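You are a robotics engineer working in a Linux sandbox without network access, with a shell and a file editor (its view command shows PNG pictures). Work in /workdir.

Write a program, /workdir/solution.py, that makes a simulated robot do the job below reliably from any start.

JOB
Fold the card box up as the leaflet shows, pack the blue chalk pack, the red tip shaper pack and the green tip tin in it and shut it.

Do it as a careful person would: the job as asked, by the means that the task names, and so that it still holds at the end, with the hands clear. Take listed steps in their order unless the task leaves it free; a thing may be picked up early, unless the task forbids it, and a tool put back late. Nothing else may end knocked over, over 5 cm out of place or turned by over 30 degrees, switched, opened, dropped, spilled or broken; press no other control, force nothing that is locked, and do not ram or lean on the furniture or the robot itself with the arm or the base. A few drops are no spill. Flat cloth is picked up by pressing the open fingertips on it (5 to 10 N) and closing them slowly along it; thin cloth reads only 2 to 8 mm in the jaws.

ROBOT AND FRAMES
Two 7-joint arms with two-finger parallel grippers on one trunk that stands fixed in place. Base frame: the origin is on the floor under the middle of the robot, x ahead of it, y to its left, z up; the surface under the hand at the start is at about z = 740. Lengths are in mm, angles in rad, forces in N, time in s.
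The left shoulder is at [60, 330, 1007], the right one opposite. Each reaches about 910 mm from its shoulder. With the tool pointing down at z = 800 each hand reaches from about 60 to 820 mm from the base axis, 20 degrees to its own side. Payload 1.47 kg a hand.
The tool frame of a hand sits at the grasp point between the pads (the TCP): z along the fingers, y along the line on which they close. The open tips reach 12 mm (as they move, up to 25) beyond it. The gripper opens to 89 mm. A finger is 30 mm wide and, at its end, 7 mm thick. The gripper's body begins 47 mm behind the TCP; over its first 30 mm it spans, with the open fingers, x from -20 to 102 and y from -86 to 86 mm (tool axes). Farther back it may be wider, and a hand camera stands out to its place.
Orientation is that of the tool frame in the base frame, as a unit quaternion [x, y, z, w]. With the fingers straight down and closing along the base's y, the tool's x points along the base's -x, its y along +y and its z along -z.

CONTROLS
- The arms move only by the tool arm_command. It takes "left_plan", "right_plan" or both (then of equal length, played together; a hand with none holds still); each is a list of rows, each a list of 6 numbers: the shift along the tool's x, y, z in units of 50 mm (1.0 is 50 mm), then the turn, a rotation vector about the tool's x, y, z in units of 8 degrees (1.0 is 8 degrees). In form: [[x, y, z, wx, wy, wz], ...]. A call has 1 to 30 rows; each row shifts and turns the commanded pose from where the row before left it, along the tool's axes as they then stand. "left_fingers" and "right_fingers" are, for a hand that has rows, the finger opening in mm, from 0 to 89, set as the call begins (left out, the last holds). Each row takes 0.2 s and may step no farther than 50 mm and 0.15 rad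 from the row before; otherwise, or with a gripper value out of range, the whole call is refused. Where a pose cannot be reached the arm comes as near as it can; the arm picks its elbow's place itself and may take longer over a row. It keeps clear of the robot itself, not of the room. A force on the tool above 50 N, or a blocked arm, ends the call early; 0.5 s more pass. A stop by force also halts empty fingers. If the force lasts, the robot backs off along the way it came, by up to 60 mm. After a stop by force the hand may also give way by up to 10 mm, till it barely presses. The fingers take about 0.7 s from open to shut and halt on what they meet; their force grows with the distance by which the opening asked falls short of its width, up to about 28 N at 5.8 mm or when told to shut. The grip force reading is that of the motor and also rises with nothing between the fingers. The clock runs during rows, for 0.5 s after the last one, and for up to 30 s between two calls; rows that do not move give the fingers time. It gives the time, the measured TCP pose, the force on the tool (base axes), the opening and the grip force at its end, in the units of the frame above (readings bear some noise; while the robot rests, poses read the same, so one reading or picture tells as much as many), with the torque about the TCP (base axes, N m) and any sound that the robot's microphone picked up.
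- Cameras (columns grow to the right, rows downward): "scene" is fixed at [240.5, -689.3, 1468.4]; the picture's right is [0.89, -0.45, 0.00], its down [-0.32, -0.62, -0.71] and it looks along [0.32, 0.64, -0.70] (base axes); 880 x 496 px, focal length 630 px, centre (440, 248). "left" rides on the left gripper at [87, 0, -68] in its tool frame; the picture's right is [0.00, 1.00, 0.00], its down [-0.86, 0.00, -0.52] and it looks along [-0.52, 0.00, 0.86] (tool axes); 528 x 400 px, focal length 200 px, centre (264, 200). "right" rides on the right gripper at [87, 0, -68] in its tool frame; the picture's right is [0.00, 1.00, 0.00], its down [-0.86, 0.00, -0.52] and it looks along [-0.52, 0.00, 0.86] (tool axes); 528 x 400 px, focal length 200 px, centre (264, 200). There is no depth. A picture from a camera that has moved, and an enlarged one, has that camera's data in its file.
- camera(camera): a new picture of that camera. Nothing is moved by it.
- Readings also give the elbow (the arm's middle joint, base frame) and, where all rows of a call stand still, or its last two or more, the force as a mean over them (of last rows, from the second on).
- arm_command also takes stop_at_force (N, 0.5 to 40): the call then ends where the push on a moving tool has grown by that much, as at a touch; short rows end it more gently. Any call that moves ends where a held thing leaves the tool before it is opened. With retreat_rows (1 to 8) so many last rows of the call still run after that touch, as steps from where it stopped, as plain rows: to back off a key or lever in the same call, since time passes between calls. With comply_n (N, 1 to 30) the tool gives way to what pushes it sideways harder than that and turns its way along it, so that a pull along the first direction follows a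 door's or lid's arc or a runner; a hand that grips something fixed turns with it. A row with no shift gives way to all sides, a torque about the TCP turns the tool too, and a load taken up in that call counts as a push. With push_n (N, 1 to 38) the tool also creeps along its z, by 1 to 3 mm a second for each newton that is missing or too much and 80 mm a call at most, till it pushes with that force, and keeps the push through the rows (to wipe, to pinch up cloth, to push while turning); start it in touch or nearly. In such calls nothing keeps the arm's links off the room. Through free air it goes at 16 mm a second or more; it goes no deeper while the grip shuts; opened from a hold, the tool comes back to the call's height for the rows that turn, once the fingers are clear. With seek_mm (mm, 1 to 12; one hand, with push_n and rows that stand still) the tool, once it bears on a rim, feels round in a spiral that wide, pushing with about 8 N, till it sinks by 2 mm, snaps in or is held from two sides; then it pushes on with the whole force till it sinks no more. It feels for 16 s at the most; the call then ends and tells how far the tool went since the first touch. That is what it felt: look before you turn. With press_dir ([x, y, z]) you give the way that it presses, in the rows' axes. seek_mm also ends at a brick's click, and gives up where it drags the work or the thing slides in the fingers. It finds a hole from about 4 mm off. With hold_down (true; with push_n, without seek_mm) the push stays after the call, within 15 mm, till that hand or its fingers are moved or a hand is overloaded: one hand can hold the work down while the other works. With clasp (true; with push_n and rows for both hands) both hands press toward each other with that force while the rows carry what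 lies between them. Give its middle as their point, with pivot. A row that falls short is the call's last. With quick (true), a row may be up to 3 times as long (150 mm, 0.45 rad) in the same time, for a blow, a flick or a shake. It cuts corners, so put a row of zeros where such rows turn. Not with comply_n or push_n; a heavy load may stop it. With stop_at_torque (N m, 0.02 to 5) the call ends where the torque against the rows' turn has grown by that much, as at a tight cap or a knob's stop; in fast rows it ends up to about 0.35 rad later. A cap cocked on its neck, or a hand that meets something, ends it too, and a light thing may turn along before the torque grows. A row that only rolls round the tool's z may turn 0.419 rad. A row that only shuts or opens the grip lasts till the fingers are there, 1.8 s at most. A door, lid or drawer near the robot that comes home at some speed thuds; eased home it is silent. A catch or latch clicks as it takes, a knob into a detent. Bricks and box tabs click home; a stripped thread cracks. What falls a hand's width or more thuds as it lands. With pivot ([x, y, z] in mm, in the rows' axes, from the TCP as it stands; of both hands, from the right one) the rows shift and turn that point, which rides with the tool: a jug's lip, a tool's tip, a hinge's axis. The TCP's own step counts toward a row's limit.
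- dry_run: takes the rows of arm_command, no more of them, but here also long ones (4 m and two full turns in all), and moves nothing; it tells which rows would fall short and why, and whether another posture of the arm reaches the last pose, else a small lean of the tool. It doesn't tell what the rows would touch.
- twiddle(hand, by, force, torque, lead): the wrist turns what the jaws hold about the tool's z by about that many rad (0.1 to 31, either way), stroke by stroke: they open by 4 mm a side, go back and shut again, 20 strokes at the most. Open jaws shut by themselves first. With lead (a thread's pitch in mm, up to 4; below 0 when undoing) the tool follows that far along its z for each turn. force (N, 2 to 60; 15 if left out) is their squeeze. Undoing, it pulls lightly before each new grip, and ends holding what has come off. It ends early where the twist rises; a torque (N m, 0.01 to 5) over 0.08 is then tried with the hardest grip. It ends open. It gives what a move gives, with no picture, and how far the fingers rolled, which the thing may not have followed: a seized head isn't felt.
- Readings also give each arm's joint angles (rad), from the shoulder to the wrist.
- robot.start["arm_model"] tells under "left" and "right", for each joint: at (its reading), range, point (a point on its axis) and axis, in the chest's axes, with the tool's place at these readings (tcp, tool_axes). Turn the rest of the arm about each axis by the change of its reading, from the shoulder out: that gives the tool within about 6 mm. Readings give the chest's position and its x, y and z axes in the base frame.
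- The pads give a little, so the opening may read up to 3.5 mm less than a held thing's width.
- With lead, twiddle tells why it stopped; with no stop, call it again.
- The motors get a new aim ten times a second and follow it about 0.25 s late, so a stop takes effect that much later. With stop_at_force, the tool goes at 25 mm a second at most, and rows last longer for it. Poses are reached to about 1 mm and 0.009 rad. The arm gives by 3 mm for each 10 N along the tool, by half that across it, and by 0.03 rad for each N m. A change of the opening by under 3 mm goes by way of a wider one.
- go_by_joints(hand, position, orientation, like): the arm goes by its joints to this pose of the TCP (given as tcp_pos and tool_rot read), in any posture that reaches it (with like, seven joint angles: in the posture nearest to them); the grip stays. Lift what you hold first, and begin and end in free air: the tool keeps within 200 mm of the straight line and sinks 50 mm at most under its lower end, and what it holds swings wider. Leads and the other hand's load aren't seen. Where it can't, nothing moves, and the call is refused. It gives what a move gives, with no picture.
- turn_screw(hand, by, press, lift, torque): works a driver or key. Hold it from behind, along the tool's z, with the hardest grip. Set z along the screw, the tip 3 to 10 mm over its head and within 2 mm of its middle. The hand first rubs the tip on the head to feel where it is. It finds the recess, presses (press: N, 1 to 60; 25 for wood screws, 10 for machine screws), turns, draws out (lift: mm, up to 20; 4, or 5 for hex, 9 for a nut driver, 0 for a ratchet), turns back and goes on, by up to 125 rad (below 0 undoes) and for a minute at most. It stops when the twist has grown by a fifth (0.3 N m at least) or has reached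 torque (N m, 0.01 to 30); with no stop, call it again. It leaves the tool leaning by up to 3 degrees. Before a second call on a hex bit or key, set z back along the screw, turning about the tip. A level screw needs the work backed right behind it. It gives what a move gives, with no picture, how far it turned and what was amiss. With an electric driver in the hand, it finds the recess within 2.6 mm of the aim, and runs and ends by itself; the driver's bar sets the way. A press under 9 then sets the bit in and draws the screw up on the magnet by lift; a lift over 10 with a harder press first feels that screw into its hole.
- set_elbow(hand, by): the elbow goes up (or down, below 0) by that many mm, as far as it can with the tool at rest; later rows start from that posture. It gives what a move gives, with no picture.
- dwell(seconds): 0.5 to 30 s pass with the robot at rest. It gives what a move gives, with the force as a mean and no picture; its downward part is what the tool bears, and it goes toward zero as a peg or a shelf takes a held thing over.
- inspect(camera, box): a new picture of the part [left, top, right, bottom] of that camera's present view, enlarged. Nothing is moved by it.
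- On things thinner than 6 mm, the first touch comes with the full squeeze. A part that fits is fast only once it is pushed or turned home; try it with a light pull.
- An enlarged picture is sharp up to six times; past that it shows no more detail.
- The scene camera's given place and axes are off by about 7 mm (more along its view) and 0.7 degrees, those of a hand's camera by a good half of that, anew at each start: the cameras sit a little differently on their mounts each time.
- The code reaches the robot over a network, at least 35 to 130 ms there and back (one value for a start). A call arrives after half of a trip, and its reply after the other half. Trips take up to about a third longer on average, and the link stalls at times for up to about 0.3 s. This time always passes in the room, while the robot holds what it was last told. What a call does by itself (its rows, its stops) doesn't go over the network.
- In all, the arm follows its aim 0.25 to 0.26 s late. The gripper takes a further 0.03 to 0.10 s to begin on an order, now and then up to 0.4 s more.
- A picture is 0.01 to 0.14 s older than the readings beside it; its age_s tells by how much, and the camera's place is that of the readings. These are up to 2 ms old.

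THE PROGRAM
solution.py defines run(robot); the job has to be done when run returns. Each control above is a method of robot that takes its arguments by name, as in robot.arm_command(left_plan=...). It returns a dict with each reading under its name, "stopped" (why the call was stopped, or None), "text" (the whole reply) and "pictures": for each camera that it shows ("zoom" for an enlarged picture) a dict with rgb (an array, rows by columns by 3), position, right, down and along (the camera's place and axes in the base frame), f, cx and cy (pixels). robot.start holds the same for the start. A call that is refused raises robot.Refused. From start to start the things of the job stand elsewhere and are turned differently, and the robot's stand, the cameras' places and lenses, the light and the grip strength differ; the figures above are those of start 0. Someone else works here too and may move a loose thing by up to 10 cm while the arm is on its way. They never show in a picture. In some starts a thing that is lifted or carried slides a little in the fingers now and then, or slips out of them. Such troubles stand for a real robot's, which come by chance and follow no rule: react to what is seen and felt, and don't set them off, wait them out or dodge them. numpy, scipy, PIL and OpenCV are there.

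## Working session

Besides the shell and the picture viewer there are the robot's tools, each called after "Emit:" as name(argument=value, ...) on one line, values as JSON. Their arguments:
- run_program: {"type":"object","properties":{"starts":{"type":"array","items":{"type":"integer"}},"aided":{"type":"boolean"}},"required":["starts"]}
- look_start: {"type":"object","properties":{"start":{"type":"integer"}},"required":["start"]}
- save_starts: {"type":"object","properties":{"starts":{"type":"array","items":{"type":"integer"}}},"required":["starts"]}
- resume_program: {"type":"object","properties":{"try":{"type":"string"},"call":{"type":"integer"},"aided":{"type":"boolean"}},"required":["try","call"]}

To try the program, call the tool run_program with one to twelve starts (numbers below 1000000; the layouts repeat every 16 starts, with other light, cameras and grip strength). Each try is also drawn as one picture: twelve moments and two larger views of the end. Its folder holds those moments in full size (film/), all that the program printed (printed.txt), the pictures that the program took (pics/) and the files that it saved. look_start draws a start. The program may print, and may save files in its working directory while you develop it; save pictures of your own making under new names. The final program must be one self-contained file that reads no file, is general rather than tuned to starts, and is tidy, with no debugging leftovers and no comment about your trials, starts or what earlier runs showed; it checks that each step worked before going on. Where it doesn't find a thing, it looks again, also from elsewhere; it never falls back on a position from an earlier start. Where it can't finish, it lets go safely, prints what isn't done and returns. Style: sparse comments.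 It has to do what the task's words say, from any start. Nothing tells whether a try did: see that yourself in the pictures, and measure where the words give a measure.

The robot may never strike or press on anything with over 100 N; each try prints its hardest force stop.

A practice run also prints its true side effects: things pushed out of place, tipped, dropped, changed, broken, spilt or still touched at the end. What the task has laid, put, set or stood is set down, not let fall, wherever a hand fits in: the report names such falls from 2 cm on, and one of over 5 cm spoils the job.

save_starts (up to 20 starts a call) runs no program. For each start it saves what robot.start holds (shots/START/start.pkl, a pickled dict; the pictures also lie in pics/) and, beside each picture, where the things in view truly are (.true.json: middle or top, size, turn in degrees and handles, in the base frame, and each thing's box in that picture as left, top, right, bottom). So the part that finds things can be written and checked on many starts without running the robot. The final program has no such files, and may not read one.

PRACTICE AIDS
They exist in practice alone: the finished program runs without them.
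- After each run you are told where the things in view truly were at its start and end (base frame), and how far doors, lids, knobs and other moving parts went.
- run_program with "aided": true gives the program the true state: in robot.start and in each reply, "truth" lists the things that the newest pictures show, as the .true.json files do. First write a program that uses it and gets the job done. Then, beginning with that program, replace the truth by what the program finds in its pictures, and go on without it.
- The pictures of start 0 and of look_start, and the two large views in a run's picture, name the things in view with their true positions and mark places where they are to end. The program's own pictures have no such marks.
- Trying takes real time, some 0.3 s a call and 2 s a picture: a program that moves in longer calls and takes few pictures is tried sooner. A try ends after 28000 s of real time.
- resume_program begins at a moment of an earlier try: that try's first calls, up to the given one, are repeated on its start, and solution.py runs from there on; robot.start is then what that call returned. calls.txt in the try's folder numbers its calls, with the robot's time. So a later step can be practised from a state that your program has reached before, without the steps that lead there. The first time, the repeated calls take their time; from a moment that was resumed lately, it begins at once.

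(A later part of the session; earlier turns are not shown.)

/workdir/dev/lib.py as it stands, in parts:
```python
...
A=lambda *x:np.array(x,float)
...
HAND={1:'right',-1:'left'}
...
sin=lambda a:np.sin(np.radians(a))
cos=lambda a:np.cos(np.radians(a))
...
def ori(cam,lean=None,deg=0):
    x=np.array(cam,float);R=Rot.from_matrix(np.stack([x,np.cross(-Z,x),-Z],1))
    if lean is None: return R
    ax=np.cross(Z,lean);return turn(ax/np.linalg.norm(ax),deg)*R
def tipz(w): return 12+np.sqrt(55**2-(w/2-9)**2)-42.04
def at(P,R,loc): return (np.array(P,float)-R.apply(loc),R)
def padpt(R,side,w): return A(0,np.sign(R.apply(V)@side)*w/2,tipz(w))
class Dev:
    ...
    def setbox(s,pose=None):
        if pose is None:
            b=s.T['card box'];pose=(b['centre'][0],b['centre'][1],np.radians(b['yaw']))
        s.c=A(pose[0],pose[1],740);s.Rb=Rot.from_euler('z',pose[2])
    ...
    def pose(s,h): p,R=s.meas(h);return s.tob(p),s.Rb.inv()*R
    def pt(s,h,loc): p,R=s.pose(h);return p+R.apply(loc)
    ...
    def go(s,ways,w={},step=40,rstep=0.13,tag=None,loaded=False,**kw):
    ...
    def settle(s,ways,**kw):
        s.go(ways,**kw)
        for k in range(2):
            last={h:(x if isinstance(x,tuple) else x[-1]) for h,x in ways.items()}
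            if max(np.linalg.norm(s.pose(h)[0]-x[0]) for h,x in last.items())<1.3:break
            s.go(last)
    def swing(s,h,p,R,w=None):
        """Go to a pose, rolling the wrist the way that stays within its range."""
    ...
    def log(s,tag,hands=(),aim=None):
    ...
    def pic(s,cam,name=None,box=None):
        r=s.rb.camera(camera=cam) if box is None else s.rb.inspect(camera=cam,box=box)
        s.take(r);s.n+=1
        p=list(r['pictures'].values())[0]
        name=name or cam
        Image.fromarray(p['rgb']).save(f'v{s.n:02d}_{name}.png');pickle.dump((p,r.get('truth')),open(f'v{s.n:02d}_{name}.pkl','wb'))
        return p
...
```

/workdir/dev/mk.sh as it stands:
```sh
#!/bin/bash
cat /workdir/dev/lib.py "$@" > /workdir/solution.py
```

```bash
cd /workdir; cat > dev/ops.py <<'E'
def hold(d,h,P,R,force=22):
    tip=A(0,0,tipz(0))
    low=abs(R.apply(U)[2])*13+abs(R.apply(V)[2])*6.5
    P=A(P[0],P[1],3+low)
    d.go({h:d.swing(h,*at(P+Z*70,R,tip))},w={h:0})
    d.go({h:at(P+Z*6,R,tip)})
    d.go({h:at(P-Z*6,R,tip)},stop_at_force=3,step=3)
    d.go({h:[d.pose(h)]*8},push_n=force,hold_down=True,press_dir=[float(x) for x in R.inv().apply(-Z)])
    d.setbox()
def unhold(d,h,z=100):
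    p,R=d.pose(h);d.go({h:(p+Z*30,R)},loaded=True,step=8);rise(d,h,z)
def rise(d,h,z=130,w=None):
    p,R=d.pose(h);d.go({h:(A(p[0],p[1],max(z,p[2])),R)},w={} if w is None else {h:w})
def home(d,hs=(1,-1)):
    d.go({h:d.swing(h,A(h*190,0,170),ori(V)) for h in hs})
def pad_lift(d,h,hinge,out,length,cam,pre=14,w=80):
    """Raise a flat panel by the friction of one pad on its edge."""
    R=ori(cam,out,3);pad=padpt(R,out,w);H=A(hinge[0],hinge[1],0)
    E=H+out*length
    d.go({h:d.swing(h,*at(E+out*7+Z*70,R,pad))},w={h:w})
    d.settle({h:at(E+out*7+Z*6,R,pad)})
    d.go({h:at(E+out*7-Z*6,R,pad)},stop_at_force=3,step=2)
    z=d.pt(h,pad)[2]
    d.go({h:at(E-out*pre+Z*(z-1.5),R,pad)},step=3,loaded=True)
    way=[]
    for a in np.arange(2,42.1,2):
        b=a-min(2*a,20)
        way.append(at(H+Z*(z-1)+length*(out*cos(a)+Z*sin(a))-pre*(out*cos(b)+Z*sin(b)),ori(cam,out,3-min(a,28)/2),pad))
    d.go({h:way},loaded=True,tag='lift')
    d.go({h:at(E+out*12+Z*20,ori(cam,out,5),pad)},loaded=True,step=6,tag='rel')
    return z-0.5
def sweep(d,h,hinge,out,length,cam,z0,rest=13,w=80,top=172):
    """Get the pad under a panel that stands a little open and fold it right over."""
    H=A(hinge[0],hinge[1],1.5+z0);R=ori(cam,out,25);pad=padpt(R,out,w)
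    e=lambda a:out*cos(a)+Z*sin(a)
    d.settle({h:at(H+out*(length+6)+Z*2,R,pad)},w={h:w})
    way=[at(H+out*(length-6)+Z*2,R,pad)]
    for a in np.arange(rest+5,66,6):
        way.append(at(H+(length-4)*e(a)+1.5*e(a-90)-8*e(65),R,pad))
    for a in np.arange(75,146,10):
        way.append(at(H+(length-12)*e(a)+1.5*e(a-90),ori(cam,out,25+(a-65)/16),pad))
    d.go({h:way},step=6,tag='145')
    R=ori(cam,out,30)
    for a in(160,top,top+8):
        d.go({h:at(H+(length-10)*e(a)+1.5*e(a-90)+Z*2,R,pad)},loaded=True,step=3,tag=str(a))
    d.go({h:[at(H+r*e(a),R,pad) for a,r in((150,length-8),(120,length-5),(90,length-3),(60,length),(55,length+30))]},loaded=True,step=10,tag='done')
def fold_side(d,s):
    out=U*s
    hold(d,-s,(-s*20,42),ori(V,A(-s*0.4,0.9,0),22),32)
    z=pad_lift(d,s,(s*86.5,-5),out,43.2,V)
    sweep(d,s,(s*86.5,-20),out,43.2,V,z)
def fold_ear(d,s,e,side=85):
    """e=-1 front, +1 back."""
    h=s;w=62;R=ori(V);inner=padpt(R,-U*s,w)
    us=86.5+30*cos(side)
    P=lambda u,v,z=14:at(A(s*u,e*v,z),R,inner)
    d.go({h:d.swing(h,*P(us+24,100,70))},w={h:w})
    d.go({h:P(us+24,100)})
    d.go({h:[P(us+2,100),P(us-8,97),P(us-18,92),P(us-26,86),P(us-32,78)]},step=6,tag='ear90')
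    d.go({h:[P(us-34,68),P(us-32,58),P(us-29,48),P(us-28,40)]},step=6,tag='ear130',loaded=True)
    d.go({h:[(A(s*(us-3),e*38,14+tipz(w)+3),R)]},tag='c')
    d.go({h:[d.pose(h)]*3},w={h:0},tag='squeeze',loaded=True)
    d.go({h:[d.pose(h)]*2},w={h:50},loaded=True,tag='open')
    rise(d,h,90);d.log('ear')
E
cat > dev/e5.py <<'E'
def run(robot):
    d=Dev(robot);d.setbox()
    home(d)
    d.pic('scene');d.pic('left')
    for s in (1,-1):
        d.setbox()
        fold_side(d,s)
        fold_ear(d,s,-1,d.T['card box '+HAND[s]+' side']['now'])
        d.pic(HAND[s])
        home(d,[s])
        unhold(d,-s);home(d,[-s])
    d.pic('scene')
E
dev/mk.sh dev/ops.py dev/e5.py
```

```text
(no output)
```

Emit:
run_program(starts=[11], aided=true)

```text
start 11: the program ran to its end; ended at 113 s after 64 calls; force stops 0; side effects: none; picture: runs/015_start11/film.png
truly, at the start (base frame, mm): card box middle [529.0, 9.0, 741.0], turned -78.0 degrees; blue chalk pack middle [512.0, 270.0, 752.0], turned -150.0 degrees; card box inside top [530.0, 9.0, 743.0], turned -78.0 degrees; red tip shaper pack middle [631.0, 245.0, 750.0], turned -20.0 degrees; green tip tin middle [673.0, -188.0, 749.0], turned 111.0 degrees; card box left side middle [507.0, 114.0, 741.0], turned to 0.0 degrees (shut 90.0, open 0.0); card box left front ear middle [418.0, 96.0, 741.0], turned to -0.0 degrees (shut 90.0, open 0.0); card box left back ear middle [592.0, 132.0, 741.0], turned to 0.0 degrees (shut 90.0, open 0.0); card box right front ear middle [462.0, -116.0, 741.0], turned to -0.0 degrees (shut 90.0, open 0.0); card box right side middle [551.0, -97.0, 741.0], turned to 0.0 degrees (shut 90.0, open 0.0); card box inner wall middle [394.0, -20.0, 741.0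], turned to 0.0 degrees (shut 90.0, open 0.0); card box wall top middle [418.0, -15.0, 741.0], turned to -0.0 degrees (shut 90.0, open 0.0); card box front wall middle [442.0, -10.0, 741.0], turned to -0.0 degrees (shut 90.0, open 0.0); card box left lid wing middle [679.0, 140.0, 741.0], turned to 0.0 degrees (shut 90.0, open 0.0); card box back wall middle [615.0, 27.0, 741.0], turned to -0.0 degrees (shut 90.0, open 0.0); card box right back ear middle [637.0, -79.0, 741.0], turned to 0.0 degrees (shut 90.0, open 0.0)
truly, at the end (base frame, mm): card box middle [537.0, 7.0, 741.0], turned -78.0 degrees; blue chalk pack middle [512.0, 270.0, 752.0], turned -150.0 degrees; card box inside top [539.0, 7.0, 743.0], turned -78.0 degrees; red tip shaper pack middle [631.0, 245.0, 750.0], turned -20.0 degrees; green tip tin middle [673.0, -188.0, 749.0], turned 111.0 degrees; card box right side middle [557.0, -84.0, 762.0], turned to 73.7 degrees (shut 90.0, open 0.0); card box left side middle [518.0, 98.0, 762.0], turned to 72.7 degrees (shut 90.0, open 0.0); card box right front ear middle [489.0, -71.0, 770.0], turned to 89.5 degrees (shut 90.0, open 0.0); card box left back ear middle [603.0, 119.0, 761.0], turned to -7.0 degrees (shut 90.0, open 0.0); card box right back ear middle [643.0, -67.0, 761.0], turned to -6.1 degrees (shut 90.0, open 0.0); card box left front ear middle [461.0, 59.0, 770.0], turned to 89.8 degrees (shut 90.0, open 0.0); card box left lid wing middle [687.0, 140.0, 742.0], turned to 0.0 degrees (shut 90.0, open 0.0); card box right lid wing middle [728.0, -52.0, 742.0], turned to 0.0 degrees (shut 90.0, open 0.0); card box front wall middle [451.0, -12.0, 742.0], turned to 0.2 degrees (shut 90.0, open 0.0); card box back wall middle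 [624.0, 26.0, 742.0], turned to 0.0 degrees (shut 90.0, open 0.0); card box wall top middle [427.0, -17.0, 742.0], turned to -0.0 degrees (shut 90.0, open 0.0)
truly, parts that move: card box left side turns from 90 (shut) to 0 (open) degrees: 0 at the start, 0 to 144.2 on the way, 72.7 at the end; card box left front ear turns from 90 (shut) to 0 (open) degrees: -0 at the start, -21.8 to 172.1 on the way, 89.8 at the end; card box left back ear turns from 90 (shut) to 0 (open) degrees: 0 at the start, -21.8 to 0.3 on the way, -7 at the end; card box right front ear turns from 90 (shut) to 0 (open) degrees: -0 at the start, -20.2 to 172.1 on the way, 89.5 at the end; card box right side turns from 90 (shut) to 0 (open) degrees: 0 at the start, 0 to 143.6 on the way, 73.7 at the end; card box inner wall turns from 90 (shut) to 0 (open) degrees: 0 at the start, 0 to 0 on the way, -0 at the end; card box wall top turns from 90 (shut) to 0 (open) degrees: -0 at the start, -0 to -0 on the way, -0 at the end; card box front wall turns from 90 (shut) to 0 (open) degrees: -0 at the start, -0 to 0.4 on the way, 0.2 at the end
25s lift: R(74,-5,33) F(14,-2,5) w83 E11/2 | RS=39 b(-2,1,1,-80,t0)
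27s rel: R(101,-5,39) F(0,-0,0) w80 | RS=15 b(-2,1,1,-80,t0)
35s 145: R(36,-19,57) F(3,-0,4) w81 E3/0 | RS=134 b(-2,1,1,-80,t0)
36s 160: R(35,-19,53) F(8,-1,6) w82 E7/1 | RS=138 RFE=-6 RBE=-6 b(-2,1,1,-80,t0)
38s 172: R(36,-19,46) F(10,-2,6) w83 E9/1 | RS=142 RFE=-17 RBE=-17 b(-2,1,1,-80,t0)
38s 180: R(36,-19,42) F(13,-2,6) w84 E11/1 | RS=144 RFE=-20 RBE=-20 b(-2,2,1,-80,t0)
42s done: R(103,-20,94) F(-0,-0,-0) w80 | RS=81 RFE=-6 RBE=-6 b(-2,2,1,-80,t0)
48s ear90: R(91,-77,34) F(1,-1,1) w62 | RS=89 RFE=96 RBE=-6 b(-2,2,1,-80,t0)
51s ear130: R(95,-39,34) F(0,-1,-1) w62 | RS=79 RFE=151 RBE=-6 b(-2,2,1,-80,t0)
52s c: R(89,-38,37) F(-0,1,-0) w62 | RS=78 RFE=144 RBE=-6 b(-2,2,1,-80,t0)
53s squeeze: R(84,-37,38) F(-5,2,-0) w9 E5/1 | RS=89 RFE=172 RBE=-6 b(0,2,1,-79,t0)
54s open: R(84,-37,38) F(0,1,1) w50 | RS=80 RFE=144 RBE=-6 b(0,2,1,-79,t0)
55s ear: | RS=74 RFE=92 RBE=-6 b(0,2,1,-79,t0)
79s lift: L(-77,-5,28) F(-5,-1,2) w80 E14/2 STOP row 21 (left hand): the held thing left the tool; the comma | LS=28 RS=74 RFE=90 RBE=-6 b(4,4,1,-78,t0)
81s rel: L(-100,-5,40) F(0,-0,-0) w80 | LS=11 RS=74 RFE=90 RBE=-6 b(4,4,1,-78,t0)
87s 145: L(-36,-19,57) F(-1,2,3) w80 | LS=133 RS=74 RFE=90 RBE=-6 b(4,4,1,-77,t0)
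88s 160: L(-34,-18,53) F(-8,-1,6) w82 E6/1 | LS=138 RS=74 LFE=-6 RFE=90 LBE=-6 RBE=-6 b(4,4,1,-77,t0)
90s 172: L(-34,-19,46) F(-12,-2,7) w83 E8/1 | LS=143 RS=74 LFE=-18 RFE=90 LBE=-18 RBE=-6 b(4,4,1,-77,t0)
91s 180: L(-36,-18,40) F(-13,-2,7) w84 E10/1 | LS=144 RS=74 LFE=-22 RFE=90 LBE=-22 RBE=-6 b(4,4,1,-77,t0)
94s done: L(-102,-21,95) F(0,-0,0) w80 | LS=80 RS=74 LFE=-7 RFE=90 LBE=-7 RBE=-6 b(4,4,1,-77,t0)
100s ear90: L(-91,-80,35) F(-1,-1,0) w62 | LS=88 RS=74 LFE=82 RFE=90 LBE=-7 RBE=-6 b(4,4,1,-77,t0)
102s ear130: L(-96,-43,35) F(1,0,1) w62 E4/0 | LS=78 RS=74 LFE=152 RFE=90 LBE=-7 RBE=-6 b(4,4,1,-77,t0)
103s c: L(-88,-38,37) F(1,-0,0) w62 | LS=77 RS=74 LFE=146 RFE=90 LBE=-7 RBE=-6 b(4,4,1,-77,t0)
104s squeeze: L(-83,-36,40) F(8,2,0) w9 E6/1 | LS=90 RS=74 LFE=172 RFE=90 LBE=-7 RBE=-6 b(1,5,1,-78,t0)
106s open: L(-83,-35,39) F(-1,-0,0) w50 | LS=79 RS=74 LFE=144 RFE=90 LBE=-7 RBE=-6 b(1,5,1,-78,t0)
107s ear: | LS=73 RS=74 LFE=91 RFE=90 LBE=-7 RBE=-6 b(1,5,1,-78,t0)
```

```bash
cd /workdir; ls; cat dev/lib.py; cat dev/ops.py; cat dev/e5.py; cat dev/mk.sh
```

```text
dev
pics
runs
shots
solution.py
start0
view
import numpy as np, pickle, cv2
from PIL import Image
from scipy.spatial.transform import Rotation as Rot
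np.set_printoptions(precision=1,suppress=True,linewidth=200)
A=lambda *x:np.array(x,float)
SHORT={'left side':'LS','right side':'RS','left front ear':'LFE','right front ear':'RFE','left back ear':'LBE','right back ear':'RBE','front wall':'FW','wall top':'WT','inner wall':'IW','back wall':'BW','lid':'LID','left lid wing':'LW','right lid wing':'RW','lid flap':'FL'}
HAND={1:'right',-1:'left'}
U,V,Z=np.eye(3)
sin=lambda a:np.sin(np.radians(a))
cos=lambda a:np.cos(np.radians(a))
def turn(axis,deg): return Rot.from_rotvec(np.radians(deg)*np.array(axis,float))
def ori(cam,lean=None,deg=0):
    x=np.array(cam,float);R=Rot.from_matrix(np.stack([x,np.cross(-Z,x),-Z],1))
    if lean is None: return R
    ax=np.cross(Z,lean);return turn(ax/np.linalg.norm(ax),deg)*R
def tipz(w): return 12+np.sqrt(55**2-(w/2-9)**2)-42.04
def at(P,R,loc): return (np.array(P,float)-R.apply(loc),R)
def padpt(R,side,w): return A(0,np.sign(R.apply(V)@side)*w/2,tipz(w))
class Dev:
    def __init__(s,robot):
        s.rb=robot;s.r=robot.start;s.n=0
        s.T={};s.take(robot.start)
        if 'left_tcp_pos' not in s.r: s.r=robot.dwell(seconds=0.5)
        s.cmd={h:s.meas(h) for h in HAND}
        s.take(s.r);s.V=1
    def take(s,r):
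        for t in r.get('truth') or []: s.T[t['name']]=t
        s.fresh={t['name'] for t in r.get('truth') or []}
    def setbox(s,pose=None):
        if pose is None:
            b=s.T['card box'];pose=(b['centre'][0],b['centre'][1],np.radians(b['yaw']))
        s.c=A(pose[0],pose[1],740);s.Rb=Rot.from_euler('z',pose[2])
    def meas(s,h): return np.array(s.r[HAND[h]+'_tcp_pos']),Rot.from_quat(s.r[HAND[h]+'_tool_rot'])
    def pose(s,h): p,R=s.meas(h);return s.tob(p),s.Rb.inv()*R
    def pt(s,h,loc): p,R=s.pose(h);return p+R.apply(loc)
    def force(s,h): return s.Rb.inv().apply(s.r[HAND[h]+'_ft_force'])
    def tob(s,p): return s.Rb.inv().apply(np.array(p)-s.c)
    def go(s,ways,w={},step=40,rstep=0.13,tag=None,loaded=False,**kw):
        W={}
        for h,way in ways.items():
            if isinstance(way,tuple): way=[way]
            W[h]=[(s.c+s.Rb.apply(np.array(p,float)),s.Rb*R) for p,R in way]
            if not loaded: s.cmd[h]=s.meas(h)
        m=max(len(x) for x in W.values());n=[1]*m
        for h,way in W.items():
            way+=[way[-1]]*(m-len(way))
            p0,R0=s.cmd[h]
            for i,(p,R) in enumerate(way):
                n[i]=max(n[i],int(np.ceil(max(np.linalg.norm(p-p0)/step,(R0.inv()*R).magnitude()/rstep))));p0,R0=p,R
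        P={}
        for h,way in W.items():
            p0,R0=s.cmd[h];P[h]=[]
            for (p,R),k in zip(way,n):
                rv=(R0.inv()*R).as_rotvec()
                P[h]+=[(p0+(p-p0)*i/k,R0*Rot.from_rotvec(rv*i/k)) for i in range(1,k+1)];p0,R0=p,R
        for i in range(0,sum(n),30):
            a={}
            for h in P:
                p0,R0=s.cmd[h];rows=[]
                for p,R in P[h][i:i+30]:
                    rows.append([float(x) for x in list(R0.inv().apply(p-p0)/50)+list((R0.inv()*R).as_rotvec()/np.radians(8))]);p0,R0=p,R
                a[HAND[h]+'_plan']=rows;s.cmd[h]=(p0,R0)
                if h in w:a[HAND[h]+'_fingers']=float(w[h])
            s.r=s.rb.arm_command(**a,**kw);s.take(s.r)
            if s.r['stopped']:break
        for h in P:
            if s.r['stopped'] or 'push_n' in kw or 'comply_n' in kw: s.cmd[h]=s.meas(h)
        err=max(np.linalg.norm(s.meas(h)[0]-W[h][-1][0]) for h in W)
        odd=(s.r['stopped'] and 'stop_at_force' not in kw and s.V) or (err>6 and not loaded and not s.r['stopped'] and 'push_n' not in kw) or any(k in s.r['text'] for k in('click','thud','crack','short'))
        if (tag and s.V) or odd: s.log(tag,list(W),{h:x[-1] for h,x in W.items()})
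        return s.r
    def settle(s,ways,**kw):
        s.go(ways,**kw)
        for k in range(2):
            last={h:(x if isinstance(x,tuple) else x[-1]) for h,x in ways.items()}
            if max(np.linalg.norm(s.pose(h)[0]-x[0]) for h,x in last.items())<1.3:break
            s.go(last)
    def swing(s,h,p,R,w=None):
        """Go to a pose, rolling the wrist the way that stays within its range."""
        p0,R0=s.pose(h)
        def head(Q):
            x=(s.Rb*Q).apply(U);a=np.degrees(np.arctan2(x[1],x[0]))*h
            return ((a+140)%360-140)*h
        a0,a1=head(R0),head(R);n=int(abs(a1-a0)/30)+1
        rest=((turn(Z,a1-a0)*R0).inv()*R).as_rotvec()
        way=[(p0+(np.array(p)-p0)*i/n,turn(Z,(a1-a0)*i/n)*R0*Rot.from_rotvec(rest*i/n)) for i in range(1,n+1)]
        return way
    def ang(s):
        o=' '.join(f"{v}={s.T['card box '+k]['now']:.0f}" for k,v in SHORT.items() if 'card box '+k in s.fresh and abs(s.T['card box '+k]['now'])>1.5 and (s.show is None or v in s.show))
        if 'card box' in s.fresh:
            b=s.T['card box'];c=s.tob(b['centre']);o+=f" b({c[0]:.0f},{c[1]:.0f},{c[2]:.0f},{b['yaw']:.0f},t{b['tilt']})"
        return o
    show=None
    def log(s,tag,hands=(),aim=None):
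        o=f"{s.r['time_s']:.0f}s {tag}:"
        f=lambda x:','.join(f'{a:.0f}' for a in x)
        for h in hands:
            p,R=s.meas(h)
            o+=f" {HAND[h][0].upper()}({f(s.tob(p))}) F({f(s.force(h))}) w{s.r[HAND[h]+'_grip_width']:.0f}"
            if aim:
                e=np.linalg.norm(p-aim[h][0]);ea=np.degrees((R.inv()*aim[h][1]).magnitude())
                if e>3 or ea>1.5:o+=f' E{e:.0f}/{ea:.0f}'
        if s.r['stopped']:o+=' STOP '+str(s.r['stopped'])[11:70]
        for l in s.r['text'].split('\n'):
            if any(k in l for k in('sound','click','thud','crack','short')): o+=' ['+l[:150]+']'
        print(o,'|',s.ang())
    def pic(s,cam,name=None,box=None):
        r=s.rb.camera(camera=cam) if box is None else s.rb.inspect(camera=cam,box=box)
        s.take(r);s.n+=1
        p=list(r['pictures'].values())[0]
        name=name or cam
        Image.fromarray(p['rgb']).save(f'v{s.n:02d}_{name}.png');pickle.dump((p,r.get('truth')),open(f'v{s.n:02d}_{name}.pkl','wb'))
        return p
    def wait(s,t): s.r=s.rb.dwell(seconds=t);s.take(s.r)
def hold(d,h,P,R,force=22):
    tip=A(0,0,tipz(0))
    low=abs(R.apply(U)[2])*13+abs(R.apply(V)[2])*6.5
    P=A(P[0],P[1],3+low)
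    d.go({h:d.swing(h,*at(P+Z*70,R,tip))},w={h:0})
    d.go({h:at(P+Z*6,R,tip)})
    d.go({h:at(P-Z*6,R,tip)},stop_at_force=3,step=3)
    d.go({h:[d.pose(h)]*8},push_n=force,hold_down=True,press_dir=[float(x) for x in R.inv().apply(-Z)])
    d.setbox()
def unhold(d,h,z=100):
    p,R=d.pose(h);d.go({h:(p+Z*30,R)},loaded=True,step=8);rise(d,h,z)
def rise(d,h,z=130,w=None):
    p,R=d.pose(h);d.go({h:(A(p[0],p[1],max(z,p[2])),R)},w={} if w is None else {h:w})
def home(d,hs=(1,-1)):
    d.go({h:d.swing(h,A(h*190,0,170),ori(V)) for h in hs})
def pad_lift(d,h,hinge,out,length,cam,pre=14,w=80):
    """Raise a flat panel by the friction of one pad on its edge."""
    R=ori(cam,out,3);pad=padpt(R,out,w);H=A(hinge[0],hinge[1],0)
    E=H+out*length
    d.go({h:d.swing(h,*at(E+out*7+Z*70,R,pad))},w={h:w})
    d.settle({h:at(E+out*7+Z*6,R,pad)})
    d.go({h:at(E+out*7-Z*6,R,pad)},stop_at_force=3,step=2)
    z=d.pt(h,pad)[2]
    d.go({h:at(E-out*pre+Z*(z-1.5),R,pad)},step=3,loaded=True)
    way=[]
    for a in np.arange(2,42.1,2):
        b=a-min(2*a,20)
        way.append(at(H+Z*(z-1)+length*(out*cos(a)+Z*sin(a))-pre*(out*cos(b)+Z*sin(b)),ori(cam,out,3-min(a,28)/2),pad))
    d.go({h:way},loaded=True,tag='lift')
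    d.go({h:at(E+out*12+Z*20,ori(cam,out,5),pad)},loaded=True,step=6,tag='rel')
    return z-0.5
def sweep(d,h,hinge,out,length,cam,z0,rest=13,w=80,top=172):
    """Get the pad under a panel that stands a little open and fold it right over."""
    H=A(hinge[0],hinge[1],1.5+z0);R=ori(cam,out,25);pad=padpt(R,out,w)
    e=lambda a:out*cos(a)+Z*sin(a)
    d.settle({h:at(H+out*(length+6)+Z*2,R,pad)},w={h:w})
    way=[at(H+out*(length-6)+Z*2,R,pad)]
    for a in np.arange(rest+5,66,6):
        way.append(at(H+(length-4)*e(a)+1.5*e(a-90)-8*e(65),R,pad))
    for a in np.arange(75,146,10):
        way.append(at(H+(length-12)*e(a)+1.5*e(a-90),ori(cam,out,25+(a-65)/16),pad))
    d.go({h:way},step=6,tag='145')
    R=ori(cam,out,30)
    for a in(160,top,top+8):
        d.go({h:at(H+(length-10)*e(a)+1.5*e(a-90)+Z*2,R,pad)},loaded=True,step=3,tag=str(a))
    d.go({h:[at(H+r*e(a),R,pad) for a,r in((150,length-8),(120,length-5),(90,length-3),(60,length),(55,length+30))]},loaded=True,step=10,tag='done')
def fold_side(d,s):
    out=U*s
    hold(d,-s,(-s*20,42),ori(V,A(-s*0.4,0.9,0),22),32)
    z=pad_lift(d,s,(s*86.5,-5),out,43.2,V)
    sweep(d,s,(s*86.5,-20),out,43.2,V,z)
def fold_ear(d,s,e,side=85):
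    """e=-1 front, +1 back."""
    h=s;w=62;R=ori(V);inner=padpt(R,-U*s,w)
    us=86.5+30*cos(side)
    P=lambda u,v,z=14:at(A(s*u,e*v,z),R,inner)
    d.go({h:d.swing(h,*P(us+24,100,70))},w={h:w})
    d.go({h:P(us+24,100)})
    d.go({h:[P(us+2,100),P(us-8,97),P(us-18,92),P(us-26,86),P(us-32,78)]},step=6,tag='ear90')
    d.go({h:[P(us-34,68),P(us-32,58),P(us-29,48),P(us-28,40)]},step=6,tag='ear130',loaded=True)
    d.go({h:[(A(s*(us-3),e*38,14+tipz(w)+3),R)]},tag='c')
    d.go({h:[d.pose(h)]*3},w={h:0},tag='squeeze',loaded=True)
    d.go({h:[d.pose(h)]*2},w={h:50},loaded=True,tag='open')
    rise(d,h,90);d.log('ear')
def run(robot):
    d=Dev(robot);d.setbox()
    home(d)
    d.pic('scene');d.pic('left')
    for s in (1,-1):
        d.setbox()
        fold_side(d,s)
        fold_ear(d,s,-1,d.T['card box '+HAND[s]+' side']['now'])
        d.pic(HAND[s])
        home(d,[s])
        unhold(d,-s);home(d,[-s])
    d.pic('scene')
#!/bin/bash
cat /workdir/dev/lib.py "$@" > /workdir/solution.py
```

View /workdir/start0/pics/000_scene.png

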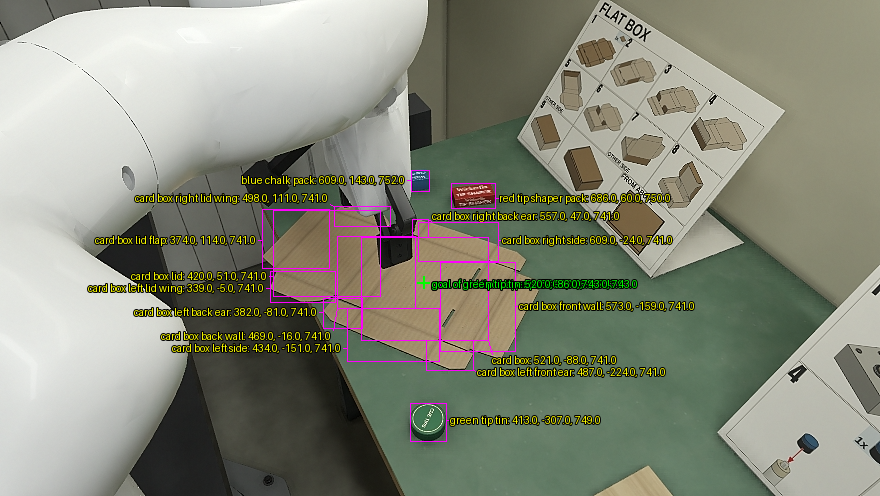

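```bash
cd /workdir; ls view runs runs/015_start11 runs/015_start11/film | head -120; cat runs/015_start11/calls.txt | tail -15; cat runs/015_start11/printed.txt | tail -40
```

```text
runs:
002_start13
003_start13
004_start13
005_start13
006_start13
007_start13
008_start13
009_start13
010_start13
011_start13
012_start14
013_start11
014_start11
015_start11

runs/015_start11:
calls.txt
film
film.png
pics
printed.txt
solution.py
v01_scene.pkl
v01_scene.png
v02_left.pkl
v02_left.png
v03_right.pkl
v03_right.png
v04_left.pkl
v04_left.png
v05_scene.pkl
v05_scene.png

runs/015_start11/film:
00_0s.png
01_6s.png
02_21s.png
03_27s.png
04_42s.png
05_54s.png
06_65s.png
07_79s.png
08_94s.png
09_100s.png
10_113s.png
11_113s.png

view:
all_left.png
all_right.png
all_scene.png
leaf.png
m.png
50 94.3 s arm_command
51 96.1 s arm_command
52 97.1 s arm_command
53 100.2 s arm_command
54 102.4 s arm_command
55 103.3 s arm_command
56 104.5 s arm_command
57 105.6 s arm_command
58 106.8 s arm_command
59 106.9 s camera
60 108.5 s arm_command
61 110.0 s arm_command
62 111.0 s arm_command
63 112.6 s arm_command
64 112.7 s camera
25s lift: R(74,-5,33) F(14,-2,5) w83 E11/2 | RS=39 b(-2,1,1,-80,t0)
27s rel: R(101,-5,39) F(0,-0,0) w80 | RS=15 b(-2,1,1,-80,t0)
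35s 145: R(36,-19,57) F(3,-0,4) w81 E3/0 | RS=134 b(-2,1,1,-80,t0)
36s 160: R(35,-19,53) F(8,-1,6) w82 E7/1 | RS=138 RFE=-6 RBE=-6 b(-2,1,1,-80,t0)
38s 172: R(36,-19,46) F(10,-2,6) w83 E9/1 | RS=142 RFE=-17 RBE=-17 b(-2,1,1,-80,t0)
38s 180: R(36,-19,42) F(13,-2,6) w84 E11/1 | RS=144 RFE=-20 RBE=-20 b(-2,2,1,-80,t0)
42s done: R(103,-20,94) F(-0,-0,-0) w80 | RS=81 RFE=-6 RBE=-6 b(-2,2,1,-80,t0)
48s ear90: R(91,-77,34) F(1,-1,1) w62 | RS=89 RFE=96 RBE=-6 b(-2,2,1,-80,t0)
51s ear130: R(95,-39,34) F(0,-1,-1) w62 | RS=79 RFE=151 RBE=-6 b(-2,2,1,-80,t0)
52s c: R(89,-38,37) F(-0,1,-0) w62 | RS=78 RFE=144 RBE=-6 b(-2,2,1,-80,t0)
53s squeeze: R(84,-37,38) F(-5,2,-0) w9 E5/1 | RS=89 RFE=172 RBE=-6 b(0,2,1,-79,t0)
54s open: R(84,-37,38) F(0,1,1) w50 | RS=80 RFE=144 RBE=-6 b(0,2,1,-79,t0)
55s ear: | RS=74 RFE=92 RBE=-6 b(0,2,1,-79,t0)
79s lift: L(-77,-5,28) F(-5,-1,2) w80 E14/2 STOP row 21 (left hand): the held thing left the tool; the comma | LS=28 RS=74 RFE=90 RBE=-6 b(4,4,1,-78,t0)
81s rel: L(-100,-5,40) F(0,-0,-0) w80 | LS=11 RS=74 RFE=90 RBE=-6 b(4,4,1,-78,t0)
87s 145: L(-36,-19,57) F(-1,2,3) w80 | LS=133 RS=74 RFE=90 RBE=-6 b(4,4,1,-77,t0)
88s 160: L(-34,-18,53) F(-8,-1,6) w82 E6/1 | LS=138 RS=74 LFE=-6 RFE=90 LBE=-6 RBE=-6 b(4,4,1,-77,t0)
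90s 172: L(-34,-19,46) F(-12,-2,7) w83 E8/1 | LS=143 RS=74 LFE=-18 RFE=90 LBE=-18 RBE=-6 b(4,4,1,-77,t0)
91s 180: L(-36,-18,40) F(-13,-2,7) w84 E10/1 | LS=144 RS=74 LFE=-22 RFE=90 LBE=-22 RBE=-6 b(4,4,1,-77,t0)
94s done: L(-102,-21,95) F(0,-0,0) w80 | LS=80 RS=74 LFE=-7 RFE=90 LBE=-7 RBE=-6 b(4,4,1,-77,t0)
100s ear90: L(-91,-80,35) F(-1,-1,0) w62 | LS=88 RS=74 LFE=82 RFE=90 LBE=-7 RBE=-6 b(4,4,1,-77,t0)
102s ear130: L(-96,-43,35) F(1,0,1) w62 E4/0 | LS=78 RS=74 LFE=152 RFE=90 LBE=-7 RBE=-6 b(4,4,1,-77,t0)
103s c: L(-88,-38,37) F(1,-0,0) w62 | LS=77 RS=74 LFE=146 RFE=90 LBE=-7 RBE=-6 b(4,4,1,-77,t0)
104s squeeze: L(-83,-36,40) F(8,2,0) w9 E6/1 | LS=90 RS=74 LFE=172 RFE=90 LBE=-7 RBE=-6 b(1,5,1,-78,t0)
106s open: L(-83,-35,39) F(-1,-0,0) w50 | LS=79 RS=74 LFE=144 RFE=90 LBE=-7 RBE=-6 b(1,5,1,-78,t0)
107s ear: | LS=73 RS=74 LFE=91 RFE=90 LBE=-7 RBE=-6 b(1,5,1,-78,t0)
```

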